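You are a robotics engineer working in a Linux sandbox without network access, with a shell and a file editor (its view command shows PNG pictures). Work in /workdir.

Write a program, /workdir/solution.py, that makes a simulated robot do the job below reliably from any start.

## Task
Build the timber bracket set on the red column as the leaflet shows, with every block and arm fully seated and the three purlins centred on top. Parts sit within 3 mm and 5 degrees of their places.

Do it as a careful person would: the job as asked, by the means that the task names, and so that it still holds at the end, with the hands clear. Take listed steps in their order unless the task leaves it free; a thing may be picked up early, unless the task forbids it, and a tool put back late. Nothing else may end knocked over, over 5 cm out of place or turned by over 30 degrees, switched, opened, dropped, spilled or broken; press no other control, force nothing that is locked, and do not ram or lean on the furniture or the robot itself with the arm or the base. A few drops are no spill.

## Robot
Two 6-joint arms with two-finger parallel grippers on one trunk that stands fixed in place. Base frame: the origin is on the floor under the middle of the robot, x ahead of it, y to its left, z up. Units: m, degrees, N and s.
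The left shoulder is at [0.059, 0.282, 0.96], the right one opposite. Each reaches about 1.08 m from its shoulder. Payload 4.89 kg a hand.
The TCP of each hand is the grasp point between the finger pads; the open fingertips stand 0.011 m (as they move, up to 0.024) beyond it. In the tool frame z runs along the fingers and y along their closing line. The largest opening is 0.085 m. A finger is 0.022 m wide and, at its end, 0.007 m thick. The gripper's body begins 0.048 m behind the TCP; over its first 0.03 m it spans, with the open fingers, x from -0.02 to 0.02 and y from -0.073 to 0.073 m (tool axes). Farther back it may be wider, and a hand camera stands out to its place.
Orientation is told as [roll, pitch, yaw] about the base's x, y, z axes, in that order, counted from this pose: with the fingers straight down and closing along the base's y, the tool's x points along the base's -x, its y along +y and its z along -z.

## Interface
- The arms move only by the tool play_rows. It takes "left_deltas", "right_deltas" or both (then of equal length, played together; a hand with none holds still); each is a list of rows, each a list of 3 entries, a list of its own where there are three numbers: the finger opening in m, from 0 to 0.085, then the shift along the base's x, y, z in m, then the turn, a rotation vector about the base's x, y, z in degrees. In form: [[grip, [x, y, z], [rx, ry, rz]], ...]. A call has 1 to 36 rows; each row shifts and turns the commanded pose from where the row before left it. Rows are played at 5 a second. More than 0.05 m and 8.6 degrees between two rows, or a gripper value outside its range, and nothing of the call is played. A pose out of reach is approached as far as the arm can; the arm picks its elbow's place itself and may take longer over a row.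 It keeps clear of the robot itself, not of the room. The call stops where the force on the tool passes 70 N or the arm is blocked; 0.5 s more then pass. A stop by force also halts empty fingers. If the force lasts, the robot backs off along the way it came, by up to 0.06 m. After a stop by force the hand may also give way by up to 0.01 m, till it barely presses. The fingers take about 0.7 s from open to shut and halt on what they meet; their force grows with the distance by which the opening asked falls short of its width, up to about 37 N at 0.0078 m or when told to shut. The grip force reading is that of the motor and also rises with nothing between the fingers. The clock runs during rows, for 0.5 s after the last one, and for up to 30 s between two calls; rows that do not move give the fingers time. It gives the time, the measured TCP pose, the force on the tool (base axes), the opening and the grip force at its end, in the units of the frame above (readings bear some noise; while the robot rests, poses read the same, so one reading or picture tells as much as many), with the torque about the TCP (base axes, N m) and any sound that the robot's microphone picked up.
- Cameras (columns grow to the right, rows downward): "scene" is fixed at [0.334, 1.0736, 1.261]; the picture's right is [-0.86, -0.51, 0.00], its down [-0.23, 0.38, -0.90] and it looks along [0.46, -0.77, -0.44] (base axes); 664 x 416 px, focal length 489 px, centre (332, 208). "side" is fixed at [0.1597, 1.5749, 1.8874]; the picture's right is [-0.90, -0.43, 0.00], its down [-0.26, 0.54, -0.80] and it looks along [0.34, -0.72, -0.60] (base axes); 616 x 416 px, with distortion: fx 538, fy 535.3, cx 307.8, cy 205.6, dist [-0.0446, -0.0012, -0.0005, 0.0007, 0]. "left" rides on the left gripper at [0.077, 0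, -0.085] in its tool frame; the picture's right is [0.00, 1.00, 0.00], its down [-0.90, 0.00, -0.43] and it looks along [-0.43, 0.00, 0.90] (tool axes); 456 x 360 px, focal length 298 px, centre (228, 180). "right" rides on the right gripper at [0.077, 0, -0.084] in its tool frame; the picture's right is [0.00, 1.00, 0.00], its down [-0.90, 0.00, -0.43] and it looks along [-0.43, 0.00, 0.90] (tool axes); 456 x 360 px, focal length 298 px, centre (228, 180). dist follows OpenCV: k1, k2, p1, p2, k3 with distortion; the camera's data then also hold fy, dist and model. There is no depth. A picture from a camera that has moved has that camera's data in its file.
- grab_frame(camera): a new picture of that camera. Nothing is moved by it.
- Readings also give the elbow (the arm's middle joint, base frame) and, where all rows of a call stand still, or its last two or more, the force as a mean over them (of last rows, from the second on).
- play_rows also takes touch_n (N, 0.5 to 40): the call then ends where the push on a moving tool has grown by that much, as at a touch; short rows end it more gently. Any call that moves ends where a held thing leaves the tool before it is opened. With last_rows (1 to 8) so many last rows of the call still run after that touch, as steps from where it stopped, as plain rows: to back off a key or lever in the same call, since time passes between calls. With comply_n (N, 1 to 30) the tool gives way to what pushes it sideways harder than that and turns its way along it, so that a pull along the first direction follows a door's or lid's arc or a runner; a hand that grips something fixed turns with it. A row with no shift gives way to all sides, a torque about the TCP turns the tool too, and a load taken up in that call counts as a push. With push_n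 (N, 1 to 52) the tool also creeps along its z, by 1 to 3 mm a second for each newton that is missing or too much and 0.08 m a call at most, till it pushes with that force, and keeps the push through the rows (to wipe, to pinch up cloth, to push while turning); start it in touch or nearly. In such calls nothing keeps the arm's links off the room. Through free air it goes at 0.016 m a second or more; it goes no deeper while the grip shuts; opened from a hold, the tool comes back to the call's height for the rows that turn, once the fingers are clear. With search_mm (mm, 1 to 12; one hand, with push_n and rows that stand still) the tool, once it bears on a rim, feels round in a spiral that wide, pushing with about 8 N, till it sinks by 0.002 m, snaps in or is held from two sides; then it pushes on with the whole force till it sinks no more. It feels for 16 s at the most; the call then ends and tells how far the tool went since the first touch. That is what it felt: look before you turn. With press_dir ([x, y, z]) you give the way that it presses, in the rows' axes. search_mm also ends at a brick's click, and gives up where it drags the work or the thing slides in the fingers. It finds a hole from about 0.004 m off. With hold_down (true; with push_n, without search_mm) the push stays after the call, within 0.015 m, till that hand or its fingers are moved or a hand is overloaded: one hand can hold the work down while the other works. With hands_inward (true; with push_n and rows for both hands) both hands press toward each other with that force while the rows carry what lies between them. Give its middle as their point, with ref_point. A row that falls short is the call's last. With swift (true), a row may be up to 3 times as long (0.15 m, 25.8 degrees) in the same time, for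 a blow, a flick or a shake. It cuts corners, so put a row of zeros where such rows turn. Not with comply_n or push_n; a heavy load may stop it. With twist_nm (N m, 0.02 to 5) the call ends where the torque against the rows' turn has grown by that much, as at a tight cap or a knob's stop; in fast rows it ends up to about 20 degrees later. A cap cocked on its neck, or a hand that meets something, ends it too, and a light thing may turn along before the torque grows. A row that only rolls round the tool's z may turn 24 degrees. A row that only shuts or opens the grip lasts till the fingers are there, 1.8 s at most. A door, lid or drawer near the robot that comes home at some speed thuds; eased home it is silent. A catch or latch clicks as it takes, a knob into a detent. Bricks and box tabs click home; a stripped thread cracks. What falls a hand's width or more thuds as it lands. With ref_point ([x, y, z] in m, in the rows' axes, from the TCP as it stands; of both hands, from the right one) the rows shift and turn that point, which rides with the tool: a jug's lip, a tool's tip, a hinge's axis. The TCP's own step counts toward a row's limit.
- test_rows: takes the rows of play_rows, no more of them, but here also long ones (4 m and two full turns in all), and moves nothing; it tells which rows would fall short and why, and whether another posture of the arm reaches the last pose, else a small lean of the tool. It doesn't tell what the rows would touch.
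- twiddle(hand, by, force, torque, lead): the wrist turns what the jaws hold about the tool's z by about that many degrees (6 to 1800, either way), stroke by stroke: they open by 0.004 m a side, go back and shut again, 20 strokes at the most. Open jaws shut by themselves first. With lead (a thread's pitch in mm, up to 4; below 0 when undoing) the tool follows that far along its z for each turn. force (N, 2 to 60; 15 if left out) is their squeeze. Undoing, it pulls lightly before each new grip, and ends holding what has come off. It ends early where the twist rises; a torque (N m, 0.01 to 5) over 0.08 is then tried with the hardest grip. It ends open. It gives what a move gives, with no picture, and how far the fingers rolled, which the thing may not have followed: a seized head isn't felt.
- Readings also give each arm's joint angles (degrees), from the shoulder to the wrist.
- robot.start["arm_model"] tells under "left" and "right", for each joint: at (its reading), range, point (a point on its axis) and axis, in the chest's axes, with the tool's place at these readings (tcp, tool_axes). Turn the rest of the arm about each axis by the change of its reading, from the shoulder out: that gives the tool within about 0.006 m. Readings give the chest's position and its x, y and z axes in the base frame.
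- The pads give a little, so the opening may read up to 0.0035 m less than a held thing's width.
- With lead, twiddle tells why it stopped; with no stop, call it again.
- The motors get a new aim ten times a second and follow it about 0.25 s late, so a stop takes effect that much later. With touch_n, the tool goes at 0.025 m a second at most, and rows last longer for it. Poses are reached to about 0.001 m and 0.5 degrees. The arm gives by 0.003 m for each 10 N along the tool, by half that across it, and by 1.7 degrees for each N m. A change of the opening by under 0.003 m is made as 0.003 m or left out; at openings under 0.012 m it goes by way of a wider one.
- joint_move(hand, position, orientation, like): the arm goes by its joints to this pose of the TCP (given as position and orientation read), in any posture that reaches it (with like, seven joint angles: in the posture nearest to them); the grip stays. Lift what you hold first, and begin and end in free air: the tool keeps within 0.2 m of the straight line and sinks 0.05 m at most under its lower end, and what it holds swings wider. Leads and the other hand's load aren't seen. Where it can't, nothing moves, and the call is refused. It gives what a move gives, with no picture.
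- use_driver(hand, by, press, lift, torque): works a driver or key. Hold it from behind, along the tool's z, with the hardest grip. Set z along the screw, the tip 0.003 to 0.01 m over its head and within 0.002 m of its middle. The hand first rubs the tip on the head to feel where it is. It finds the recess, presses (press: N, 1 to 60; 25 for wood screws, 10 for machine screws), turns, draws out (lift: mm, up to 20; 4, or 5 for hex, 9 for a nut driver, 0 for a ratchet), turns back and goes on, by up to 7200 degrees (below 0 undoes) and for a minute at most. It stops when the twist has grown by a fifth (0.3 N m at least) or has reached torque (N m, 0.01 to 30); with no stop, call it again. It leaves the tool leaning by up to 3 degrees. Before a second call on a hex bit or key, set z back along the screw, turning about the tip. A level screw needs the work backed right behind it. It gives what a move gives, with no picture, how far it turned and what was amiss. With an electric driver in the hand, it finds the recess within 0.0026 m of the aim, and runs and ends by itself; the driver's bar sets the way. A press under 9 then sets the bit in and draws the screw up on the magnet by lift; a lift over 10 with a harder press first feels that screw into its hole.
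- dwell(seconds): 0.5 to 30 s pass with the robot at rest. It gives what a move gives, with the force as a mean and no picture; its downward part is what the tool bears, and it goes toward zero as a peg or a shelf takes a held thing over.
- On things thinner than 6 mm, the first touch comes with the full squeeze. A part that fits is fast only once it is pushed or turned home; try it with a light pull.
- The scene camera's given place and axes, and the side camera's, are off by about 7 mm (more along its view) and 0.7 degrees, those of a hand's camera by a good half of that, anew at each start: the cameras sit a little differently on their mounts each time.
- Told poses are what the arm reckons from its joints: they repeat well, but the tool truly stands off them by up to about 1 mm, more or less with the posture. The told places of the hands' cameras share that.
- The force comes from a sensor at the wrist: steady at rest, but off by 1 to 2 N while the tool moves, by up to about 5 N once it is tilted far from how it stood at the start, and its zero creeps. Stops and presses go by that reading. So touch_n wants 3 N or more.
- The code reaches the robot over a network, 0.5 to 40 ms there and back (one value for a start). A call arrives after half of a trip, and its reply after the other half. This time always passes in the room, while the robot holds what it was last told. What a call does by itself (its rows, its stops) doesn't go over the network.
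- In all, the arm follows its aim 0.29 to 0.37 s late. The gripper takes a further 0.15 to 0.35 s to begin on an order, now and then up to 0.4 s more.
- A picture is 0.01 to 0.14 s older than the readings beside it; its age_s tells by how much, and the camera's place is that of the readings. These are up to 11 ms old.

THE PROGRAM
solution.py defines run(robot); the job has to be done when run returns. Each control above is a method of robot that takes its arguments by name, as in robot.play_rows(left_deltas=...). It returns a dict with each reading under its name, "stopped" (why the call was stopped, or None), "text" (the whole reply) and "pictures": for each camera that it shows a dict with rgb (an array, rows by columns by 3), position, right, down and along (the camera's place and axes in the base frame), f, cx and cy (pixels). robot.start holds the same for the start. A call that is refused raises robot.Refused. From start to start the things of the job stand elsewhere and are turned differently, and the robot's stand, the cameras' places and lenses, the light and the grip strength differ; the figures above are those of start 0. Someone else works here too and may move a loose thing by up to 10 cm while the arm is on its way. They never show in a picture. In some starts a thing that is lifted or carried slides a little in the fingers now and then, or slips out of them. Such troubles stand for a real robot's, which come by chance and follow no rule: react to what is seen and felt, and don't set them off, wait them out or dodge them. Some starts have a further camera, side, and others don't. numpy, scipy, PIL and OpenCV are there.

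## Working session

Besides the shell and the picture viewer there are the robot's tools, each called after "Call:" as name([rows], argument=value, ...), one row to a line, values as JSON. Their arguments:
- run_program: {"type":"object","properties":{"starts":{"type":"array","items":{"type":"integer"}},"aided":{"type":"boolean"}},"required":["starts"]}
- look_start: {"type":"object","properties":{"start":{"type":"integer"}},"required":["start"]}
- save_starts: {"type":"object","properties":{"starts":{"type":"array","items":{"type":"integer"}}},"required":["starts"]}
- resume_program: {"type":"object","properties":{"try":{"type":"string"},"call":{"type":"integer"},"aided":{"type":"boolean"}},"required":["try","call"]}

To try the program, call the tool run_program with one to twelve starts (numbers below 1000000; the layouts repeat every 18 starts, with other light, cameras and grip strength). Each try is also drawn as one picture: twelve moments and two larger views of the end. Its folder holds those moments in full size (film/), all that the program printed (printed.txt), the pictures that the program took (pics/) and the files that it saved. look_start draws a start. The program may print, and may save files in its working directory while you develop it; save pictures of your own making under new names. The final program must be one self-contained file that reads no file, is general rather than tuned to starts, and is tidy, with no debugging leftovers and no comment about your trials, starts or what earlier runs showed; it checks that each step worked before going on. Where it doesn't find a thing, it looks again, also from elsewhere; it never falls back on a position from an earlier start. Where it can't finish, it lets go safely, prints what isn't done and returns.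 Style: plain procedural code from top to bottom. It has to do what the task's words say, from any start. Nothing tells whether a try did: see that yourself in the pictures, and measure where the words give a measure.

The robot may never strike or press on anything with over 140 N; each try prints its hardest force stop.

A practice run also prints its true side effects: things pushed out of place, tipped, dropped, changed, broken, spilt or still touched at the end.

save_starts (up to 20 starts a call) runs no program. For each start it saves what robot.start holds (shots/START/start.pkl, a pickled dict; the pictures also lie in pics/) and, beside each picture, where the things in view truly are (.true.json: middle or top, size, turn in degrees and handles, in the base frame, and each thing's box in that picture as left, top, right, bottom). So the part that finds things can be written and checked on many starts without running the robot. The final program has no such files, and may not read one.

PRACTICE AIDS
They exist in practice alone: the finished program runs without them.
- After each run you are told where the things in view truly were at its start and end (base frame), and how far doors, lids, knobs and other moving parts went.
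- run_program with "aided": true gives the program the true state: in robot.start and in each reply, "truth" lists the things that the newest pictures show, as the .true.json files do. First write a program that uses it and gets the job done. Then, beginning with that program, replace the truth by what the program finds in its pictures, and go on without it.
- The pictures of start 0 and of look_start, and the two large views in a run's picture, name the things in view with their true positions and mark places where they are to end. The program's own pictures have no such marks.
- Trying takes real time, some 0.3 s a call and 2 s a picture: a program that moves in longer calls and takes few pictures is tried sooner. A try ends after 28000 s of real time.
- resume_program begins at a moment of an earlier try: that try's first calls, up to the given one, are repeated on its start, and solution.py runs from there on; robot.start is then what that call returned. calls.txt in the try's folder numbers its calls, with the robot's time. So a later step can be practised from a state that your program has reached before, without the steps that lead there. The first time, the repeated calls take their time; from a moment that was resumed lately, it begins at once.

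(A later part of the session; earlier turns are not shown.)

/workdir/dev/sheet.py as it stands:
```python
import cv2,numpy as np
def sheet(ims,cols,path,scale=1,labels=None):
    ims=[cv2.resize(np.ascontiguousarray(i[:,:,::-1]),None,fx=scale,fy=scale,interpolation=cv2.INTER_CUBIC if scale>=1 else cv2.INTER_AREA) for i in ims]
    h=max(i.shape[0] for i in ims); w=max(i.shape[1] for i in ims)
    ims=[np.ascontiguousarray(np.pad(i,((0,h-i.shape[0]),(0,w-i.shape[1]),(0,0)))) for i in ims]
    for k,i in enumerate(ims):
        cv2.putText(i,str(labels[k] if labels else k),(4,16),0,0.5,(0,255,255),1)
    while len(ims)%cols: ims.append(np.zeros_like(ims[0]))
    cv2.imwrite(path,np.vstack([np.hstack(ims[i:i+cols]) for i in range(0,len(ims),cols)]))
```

View /workdir/dev/a.png

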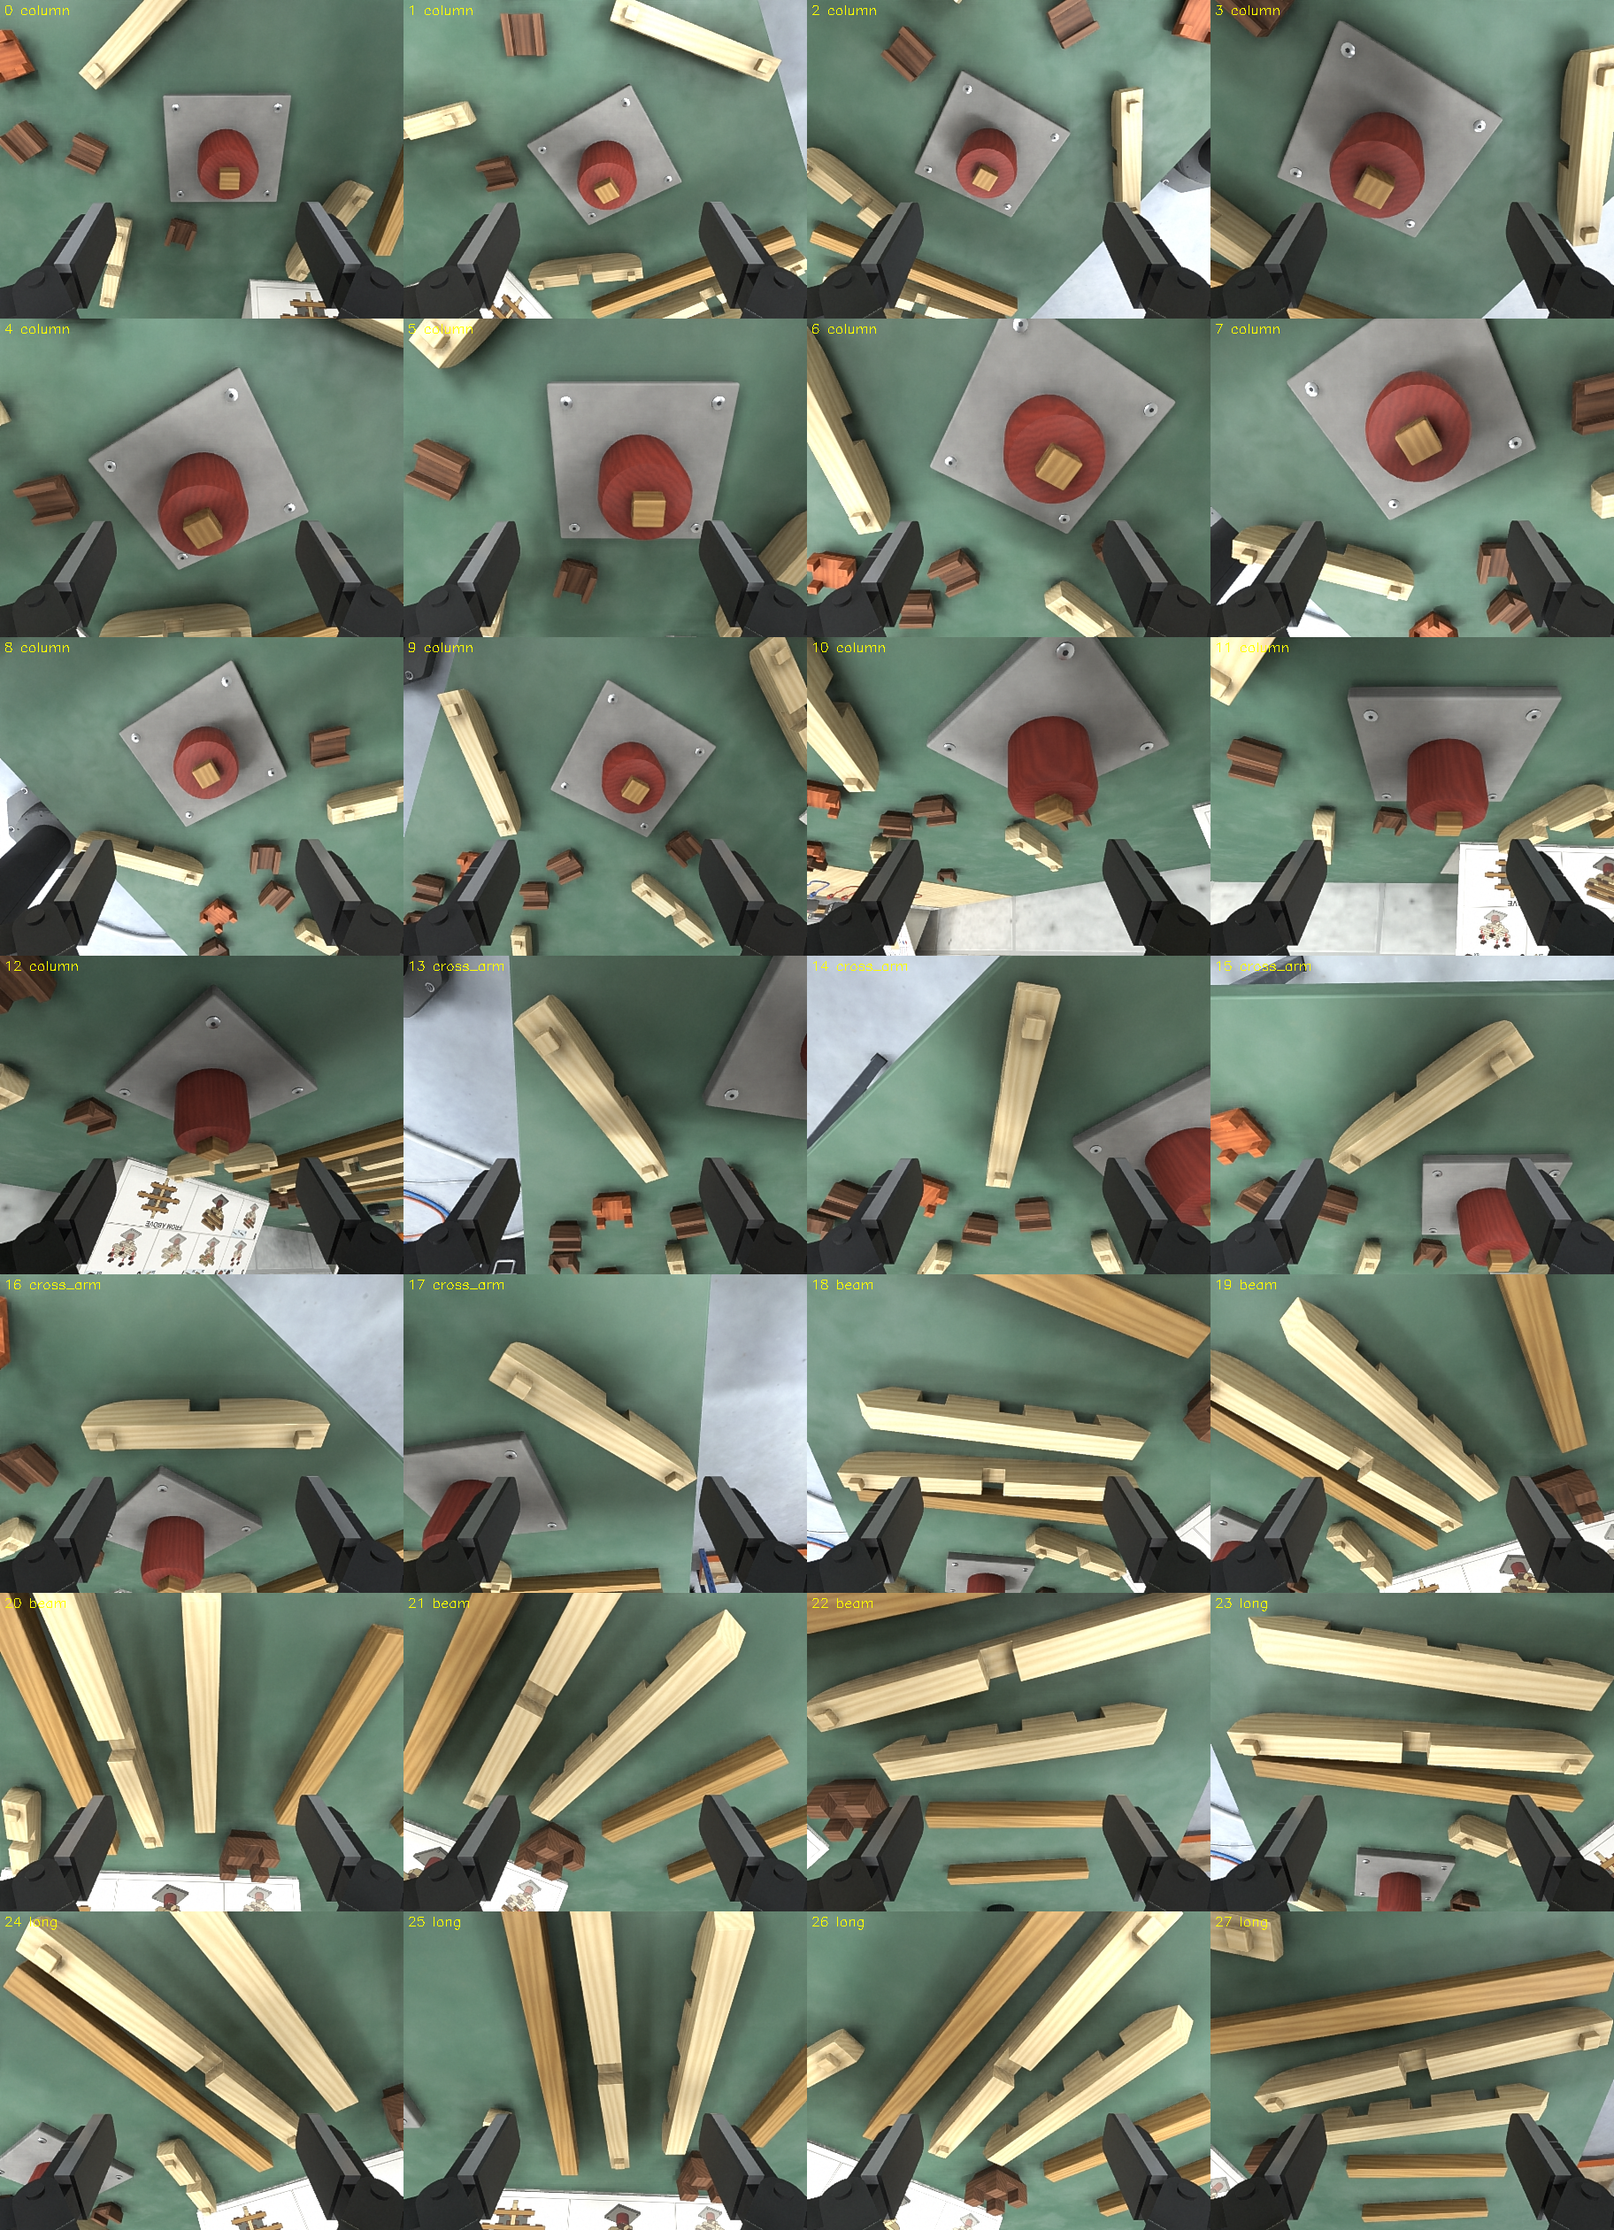

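View /workdir/dev/b.png

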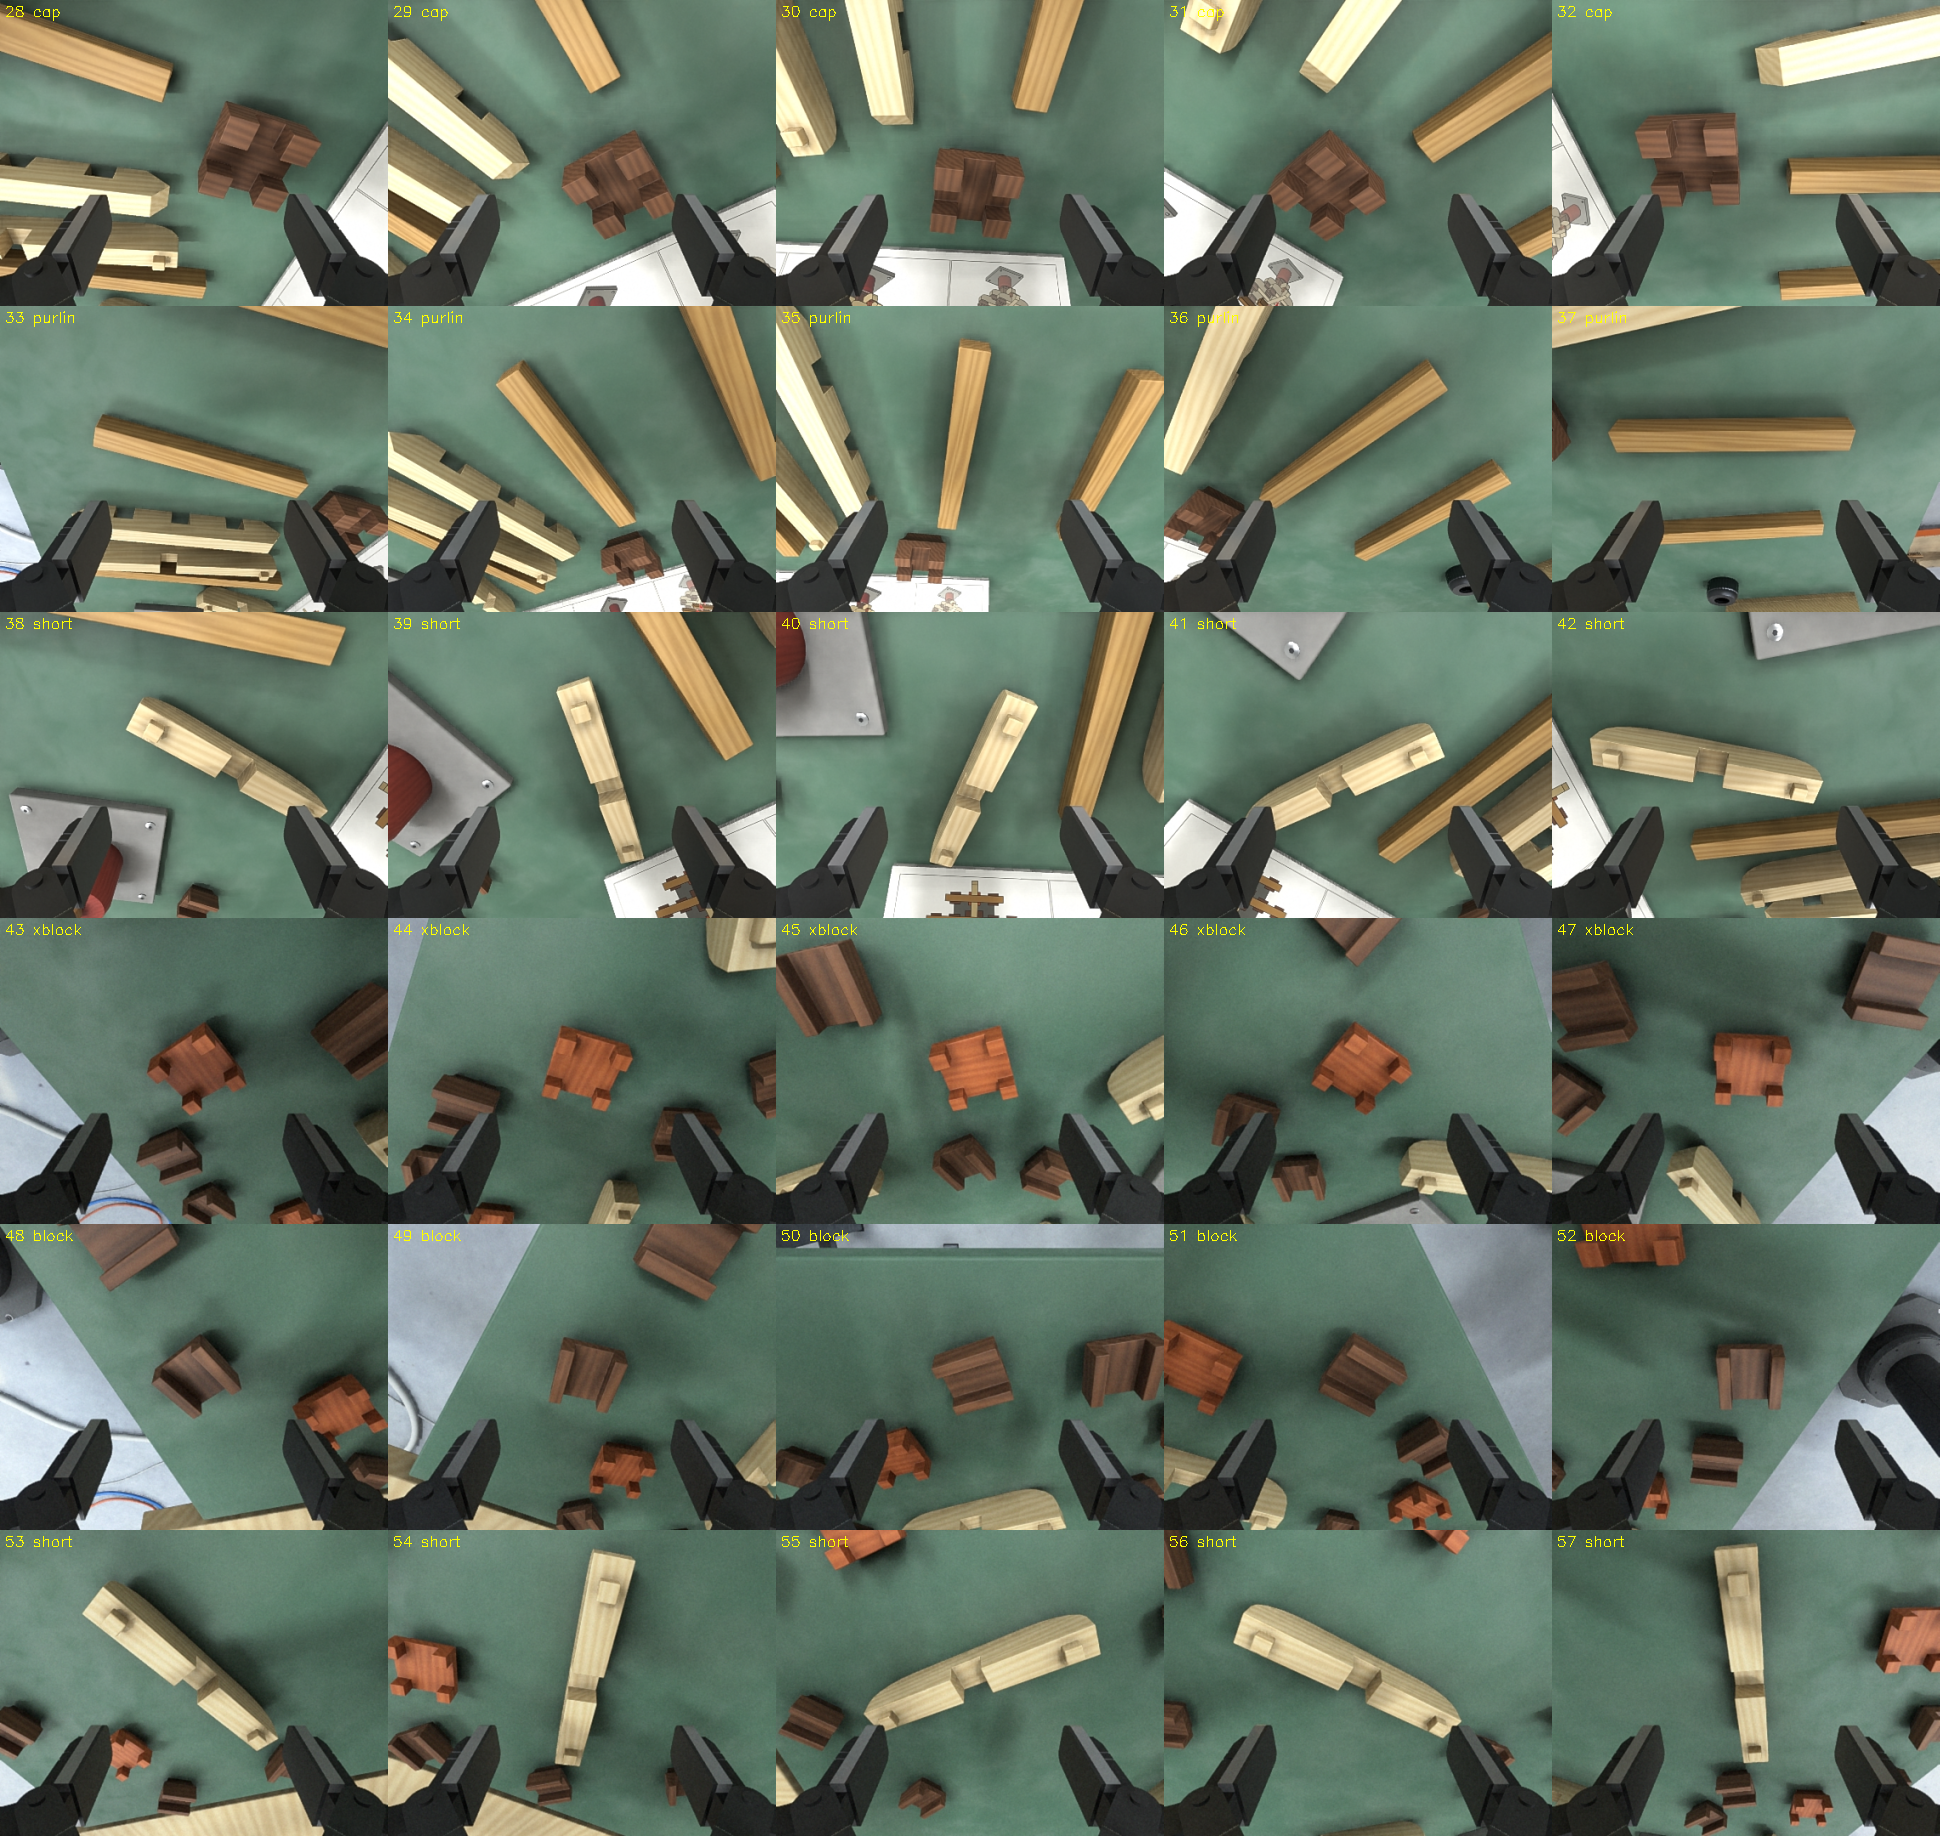

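```bash
cd /workdir/dev; python3 -c "
import pickle
from sheet import sheet
sh=pickle.load(open('geo.pkl','rb'))
def c(i,x,y,w=130): return sh[i][3]['rgb'][max(0,y-w//2):y+w//2,max(0,x-w//2):x+w//2][::-1,::-1]
sheet([c(12,240,190),c(5,270,200),c(16,125,170),c(16,232,150),c(31,195,215,140),c(32,165,185,140),c(46,232,175),c(51,235,175),c(52,232,180),c(56,120,130),c(22,350,90),c(18,100,150)],4,'a.png',3.5)
"
```

```text
(no output)
```

View /workdir/dev/a.png

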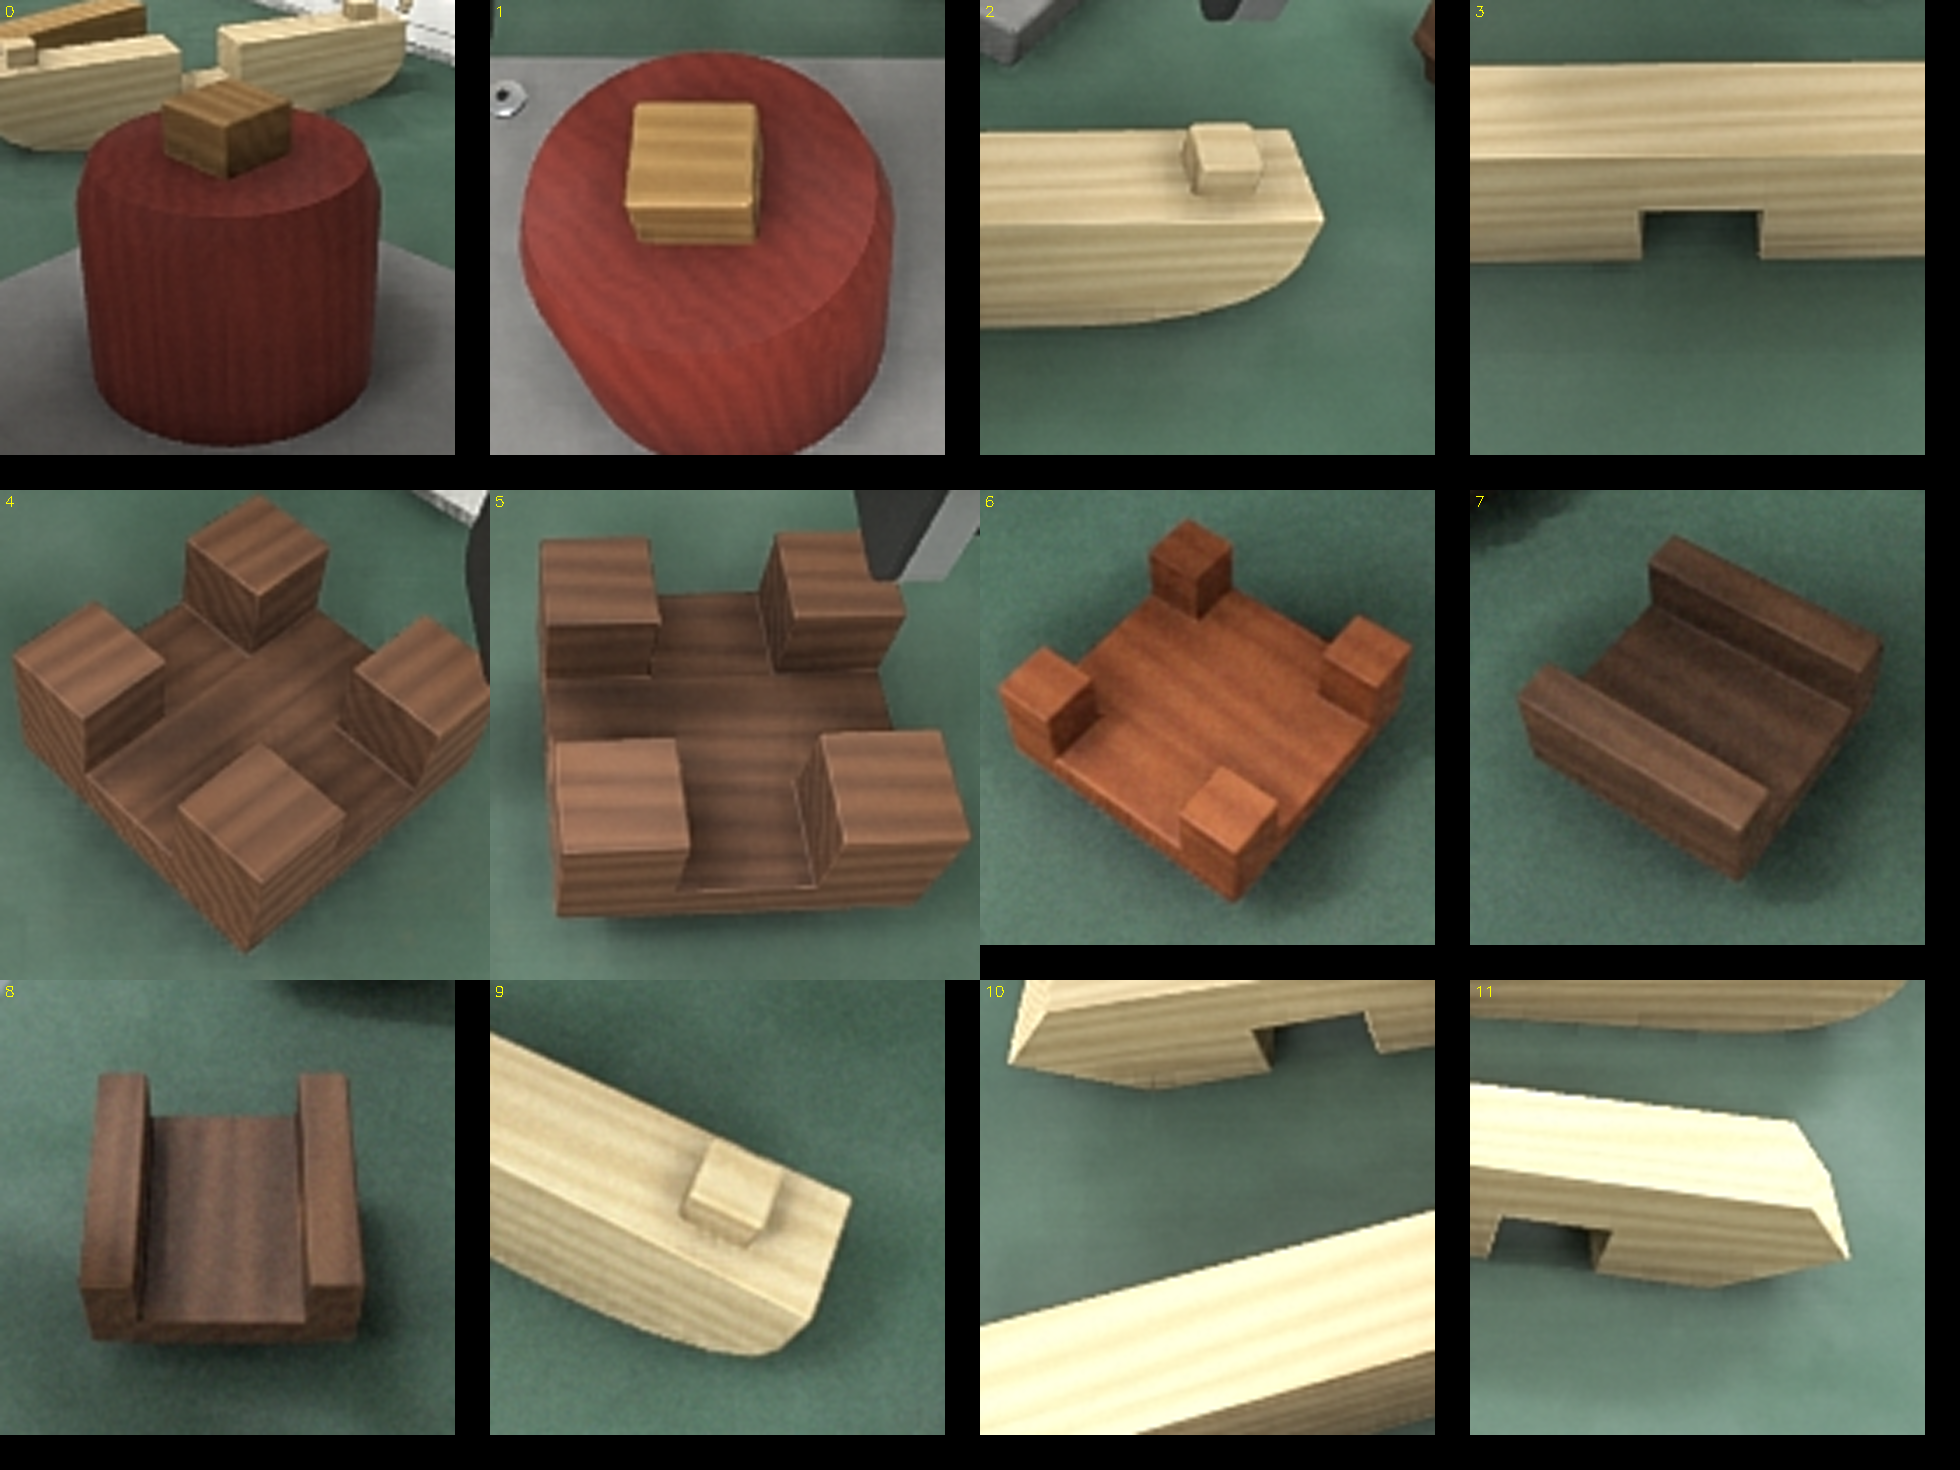

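```bash
cd /workdir/dev; cat > geo.py <<'EOF'
"""development: parametric models and a joint fit of shape, poses and cameras"""
import numpy as np, cv2, pickle
from scipy.spatial import ConvexHull
from scipy.spatial.transform import Rotation as Rot
from scipy.ndimage import map_coordinates
DOWN = np.diag([-1.0, 1.0, -1.0])
def box(x0,x1,y0,y1,z0,z1): return np.array([[x,y,z] for x in (x0,x1) for y in (y0,y1) for z in (z0,z1)],float)
def prism(prof,w): return np.array([[x,y,z] for x,z in prof for y in (-w/2,w/2)],float)
def stack(levels): return np.array([[sx*w/2,sy*w/2,z] for w,z in levels for sx in (-1,1) for sy in (-1,1)],float)
def mirror(ps): return ps+[p*[-1,1,1] for p in ps]
def arm(P,L,tx,up):
    w,h,n,d=P['aw'],P['ah'],P['notch']/2,P['nd']
    t=np.linspace(0,np.pi/2,7)
    prof=[(n,h),(n,0)]+[(L/2-P['ca']+P['ca']*np.sin(a),P['cb']*(1-np.cos(a))) for a in t]+[(L/2,h)]
    ps=mirror([prism(prof,w),box(tx-P['tw']/2,tx+P['tw']/2,-P['tw2']/2,P['tw2']/2,h,h+P['th'])])
    return ps+[box(-n,n,-w/2,w/2,0,h-d) if up else box(-n,n,-w/2,w/2,d,h)]
def block(w,h,fl,sh,foot,slot,cross):
    ps=[stack([(foot,0),(w,sh),(w,fl)])]
    if cross: return ps+[box(slot/2,w/2,slot/2,w/2,fl,h)*[a,b,1] for a in (-1,1) for b in (-1,1)]
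    return ps+[box(-w/2,w/2,slot/2,w/2,fl,h)*[1,b,1] for b in (-1,1)]
def pieces(kind,P):
    if kind=='column':
        a=np.arange(48)*np.pi/24
        cyl=np.vstack([np.c_[r*np.cos(a),r*np.sin(a),np.full(48,z)] for r,z in ((P['cr'],P['ph']),(P['cr'],P['ch']-P['cc']),(P['cr2'],P['ch']))])
        return [box(-P['pw']/2,P['pw']/2,-P['pw2']/2,P['pw2']/2,0,P['ph']),cyl,box(-P['cw']/2,P['cw']/2,-P['cw2']/2,P['cw2']/2,P['ch'],P['ch']+P['cth'])]
    if kind=='short': return arm(P,P['sl'],P['stx'],True)
    if kind=='crossing': return arm(P,P['sl'],P['stx'],False)
    if kind=='long': return arm(P,P['ll'],P['ltx'],True)
    if kind=='beam':
        w,h,n,d,s=P['aw'],P['ah'],P['notch']/2,P['nd'],P['bs']
        L=P['bl']/2
        return mirror([prism([(s+n,0),(L-P['b1'],0),(L,P['b2']),(L-P['b3'],h),(s+n,h)],w),box(n,s-n,-w/2,w/2,0,d)])+[box(-s-n,s+n,-w/2,w/2,d,h)]
    if kind=='cap': return block(P['kw'],P['kh'],P['kf'],P['ks'],P['kb'],P['kslot'],True)
    if kind=='block': return block(P['bw'],P['bh'],P['bf'],P['bsh'],P['bb'],P['bslot'],False)
    if kind=='xblock': return block(P['xw'],P['bh'],P['bf'],P['bsh'],P['xb'],P['xslot'],True)
    if kind=='purlin': return [box(-P['pl']/2,P['pl']/2,-P['uw']/2,P['uw']/2,0,P['uh'])]
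    if kind=='lpurlin': return [box(-P['pll']/2,P['pll']/2,-P['uw']/2,P['uw']/2,0,P['uh'])]
P0=dict(aw=20,ah=30,notch=22,nd=15,ca=35,cb=18,tw=10,tw2=10,th=7,sl=154,stx=65,ll=270,ltx=123,bs=65,bl=230,b1=22,b2=15,b3=10,
 kw=56,kh=39,kf=24,ks=16,kb=40,kslot=22,bw=34,bh=23,bf=14,bsh=9,bb=24,bslot=22,xw=38,xb=27,xslot=22,pl=180,pll=290,uw=18,uh=18,
 pw=120,pw2=120,ph=8,cr=25,cr2=23,cc=6,ch=55,cw=16,cw2=16,cth=10)
def planes(v):
    h=ConvexHull(v); e=h.equations
    _,i=np.unique(np.round(e,4)+0.0,axis=0,return_index=True)
    return h,e[i]
def inside(pl,p): return np.any([(p@e[:,:3].T+e[:,3]).max(-1)<1e-6 for e in pl],axis=0)
def topo(ps,step=2.0):
    pl=[planes(v)[1] for v in ps]; out=[]
    for k,v in enumerate(ps):
        h=ConvexHull(v)
        for f,nb in enumerate(h.neighbors):
            for g in nb:
                c=h.equations[f,:3]@h.equations[g,:3]
                if g>f and c<0.99999:
                    i,j=set(h.simplices[f])&set(h.simplices[g])
                    L=np.linalg.norm(v[i]-v[j]); n=max(1,int(L/step))
                    for t in (np.arange(n)+.5)/n: out.append((k,i,j,t,*h.equations[f,:3],*h.equations[g,:3]))
    o=np.array(out); off=np.cumsum([0]+[len(v) for v in ps])
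    I=(off[o[:,0].astype(int)]+o[:,1]).astype(int); J=(off[o[:,0].astype(int)]+o[:,2]).astype(int); t=o[:,3:4]
    V=np.vstack(ps); p=V[I]*(1-t)+V[J]*t; d=V[J]-V[I]; d/=np.linalg.norm(d,axis=1)[:,None]
    u=o[:,4:7]; w=np.cross(d,u); a=(np.arange(36)+.5)*np.pi/18
    ring=inside(pl,p[:,None]+0.05*(u[:,None]*np.cos(a)[:,None]+w[:,None]*np.sin(a)[:,None])).sum(1)
    smooth=(o[:,4:7]*o[:,7:10]).sum(1)>0.9
    keep=((ring<36)&(ring!=18)&~smooth)|(smooth&(ring<=19))
    return dict(I=I[keep],J=J[keep],t=t[keep],n1=o[keep,4:7],n2=o[keep,7:10],smooth=smooth[keep],concave=ring[keep]>19,planes=pl,piece=o[keep,0].astype(int))
def points(ps,T):
    V=np.vstack(ps); d=V[T['J']]-V[T['I']]
    return V[T['I']]+d*T['t'], d/np.linalg.norm(d,axis=1)[:,None]
def hidden(pl,eye,p,back=0.3):
    d=p-eye; L=np.linalg.norm(d,axis=1); d=d/L[:,None]; out=np.zeros(len(p),bool)
    for e in pl:
        a=d@e[:,:3].T; b=-(e[:,:3]@eye+e[:,3])-0.02
        with np.errstate(divide='ignore',invalid='ignore'): t=b/a
        t0=np.where(a<0,t,-1e9).max(1); t1=np.where(a>0,t,1e9).min(1)
        out|=(t0<t1)&(t0<L-back)&(t1>0)
    return out
def Tm(R=np.eye(3),p=(0,0,0)):
    T=np.eye(4); T[:3,:3]=R; T[:3,3]=p; return T
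def tw(v): return Tm(Rot.from_rotvec(v[3:]).as_matrix(),v[:3])
def ap(T,p): return p@T[:3,:3].T+T[:3,3]
def campose(pic):
    R=Rot.from_matrix(np.c_[pic['right'],pic['down'],pic['along']]).as_matrix()
    return Tm(R,pic['position']*1000)
def proj(pc,f=297.8,c=(227.5,179.5)): return pc[:,:2]/pc[:,2:]*f+c
def search(img,uv,n,R):
    s=np.arange(-R-1.5,R+1.6,0.5); tg=np.c_[-n[:,1],n[:,0]]
    prof=0
    for k in (-1,0,1):
        q=uv[:,None]+n[:,None]*s[None,:,None]+k*tg[:,None]
        prof=prof+cv2.remap(img,q[...,0].astype(np.float32),q[...,1].astype(np.float32),cv2.INTER_CUBIC,borderMode=cv2.BORDER_REPLICATE)/3
    g=np.linalg.norm(prof[:,2:]-prof[:,:-2],axis=2); s=s[1:-1]
    pk=(g[:,1:-1]>=g[:,2:])&(g[:,1:-1]>g[:,:-2])
    sc=np.where(pk,g[:,1:-1]*np.exp(-0.5*(s[1:-1]/R)**2),0); i=sc.argmax(1)+1; r=np.arange(len(i))
    a,b,c=g[r,i-1],g[r,i],g[r,i+1]
    return s[i]+0.25*(a-c)/np.minimum(a-2*b+c,-1e-6), b*(sc.max(1)>0)
def prep(rgb):
    x=rgb.astype(np.float32)
    return cv2.GaussianBlur(x,(0,0),0.6)
EOF
cat > fitgeo.py <<'EOF'
from geo import *
from sheet import sheet
import sys,os
sh=pickle.load(open('geo.pkl','rb'))
objs=[('column',793,150,0),('cap',966,535,172),('short',927,287,158),('crossing',687,88,131),('xblock',750,-254,112),('xblock',718,-53,-73),('block',674,-119,-169+90),('long',796,419,5),('short',841,-195,115),('beam',801,485,1),('block',678,-198,111+90),('block',803,-59,31+90),('block',817,7,-120+90)]
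P=dict(P0)
ims=[]
for k in [0,5,11,16,20,23,30,35,45,50,55,25]:
    pic=sh[k][3]; C=campose(pic); im=cv2.resize(pic['rgb'],None,fx=1.5,fy=1.5)
    for kind,x,y,a in objs:
        ps=pieces(kind,P); T=topo(ps); p,d=points(ps,T); W=Tm(Rot.from_euler('z',a,degrees=True).as_matrix(),(x,y,740))
        M=np.linalg.inv(C)@W; eye=np.linalg.inv(M)[:3,3]
        vis=~hidden(T['planes'],eye,p)&~T['smooth']; pc=ap(M,p[vis]); pc=pc[pc[:,2]>10]
        for u in proj(pc): cv2.circle(im,tuple(((u+.5)*1.5).astype(int).tolist()),0,(255,0,255),1)
    ims.append(im)
sheet(ims,3,'a.png')
EOF
python3 fitgeo.py
```

```text
(no output)
```

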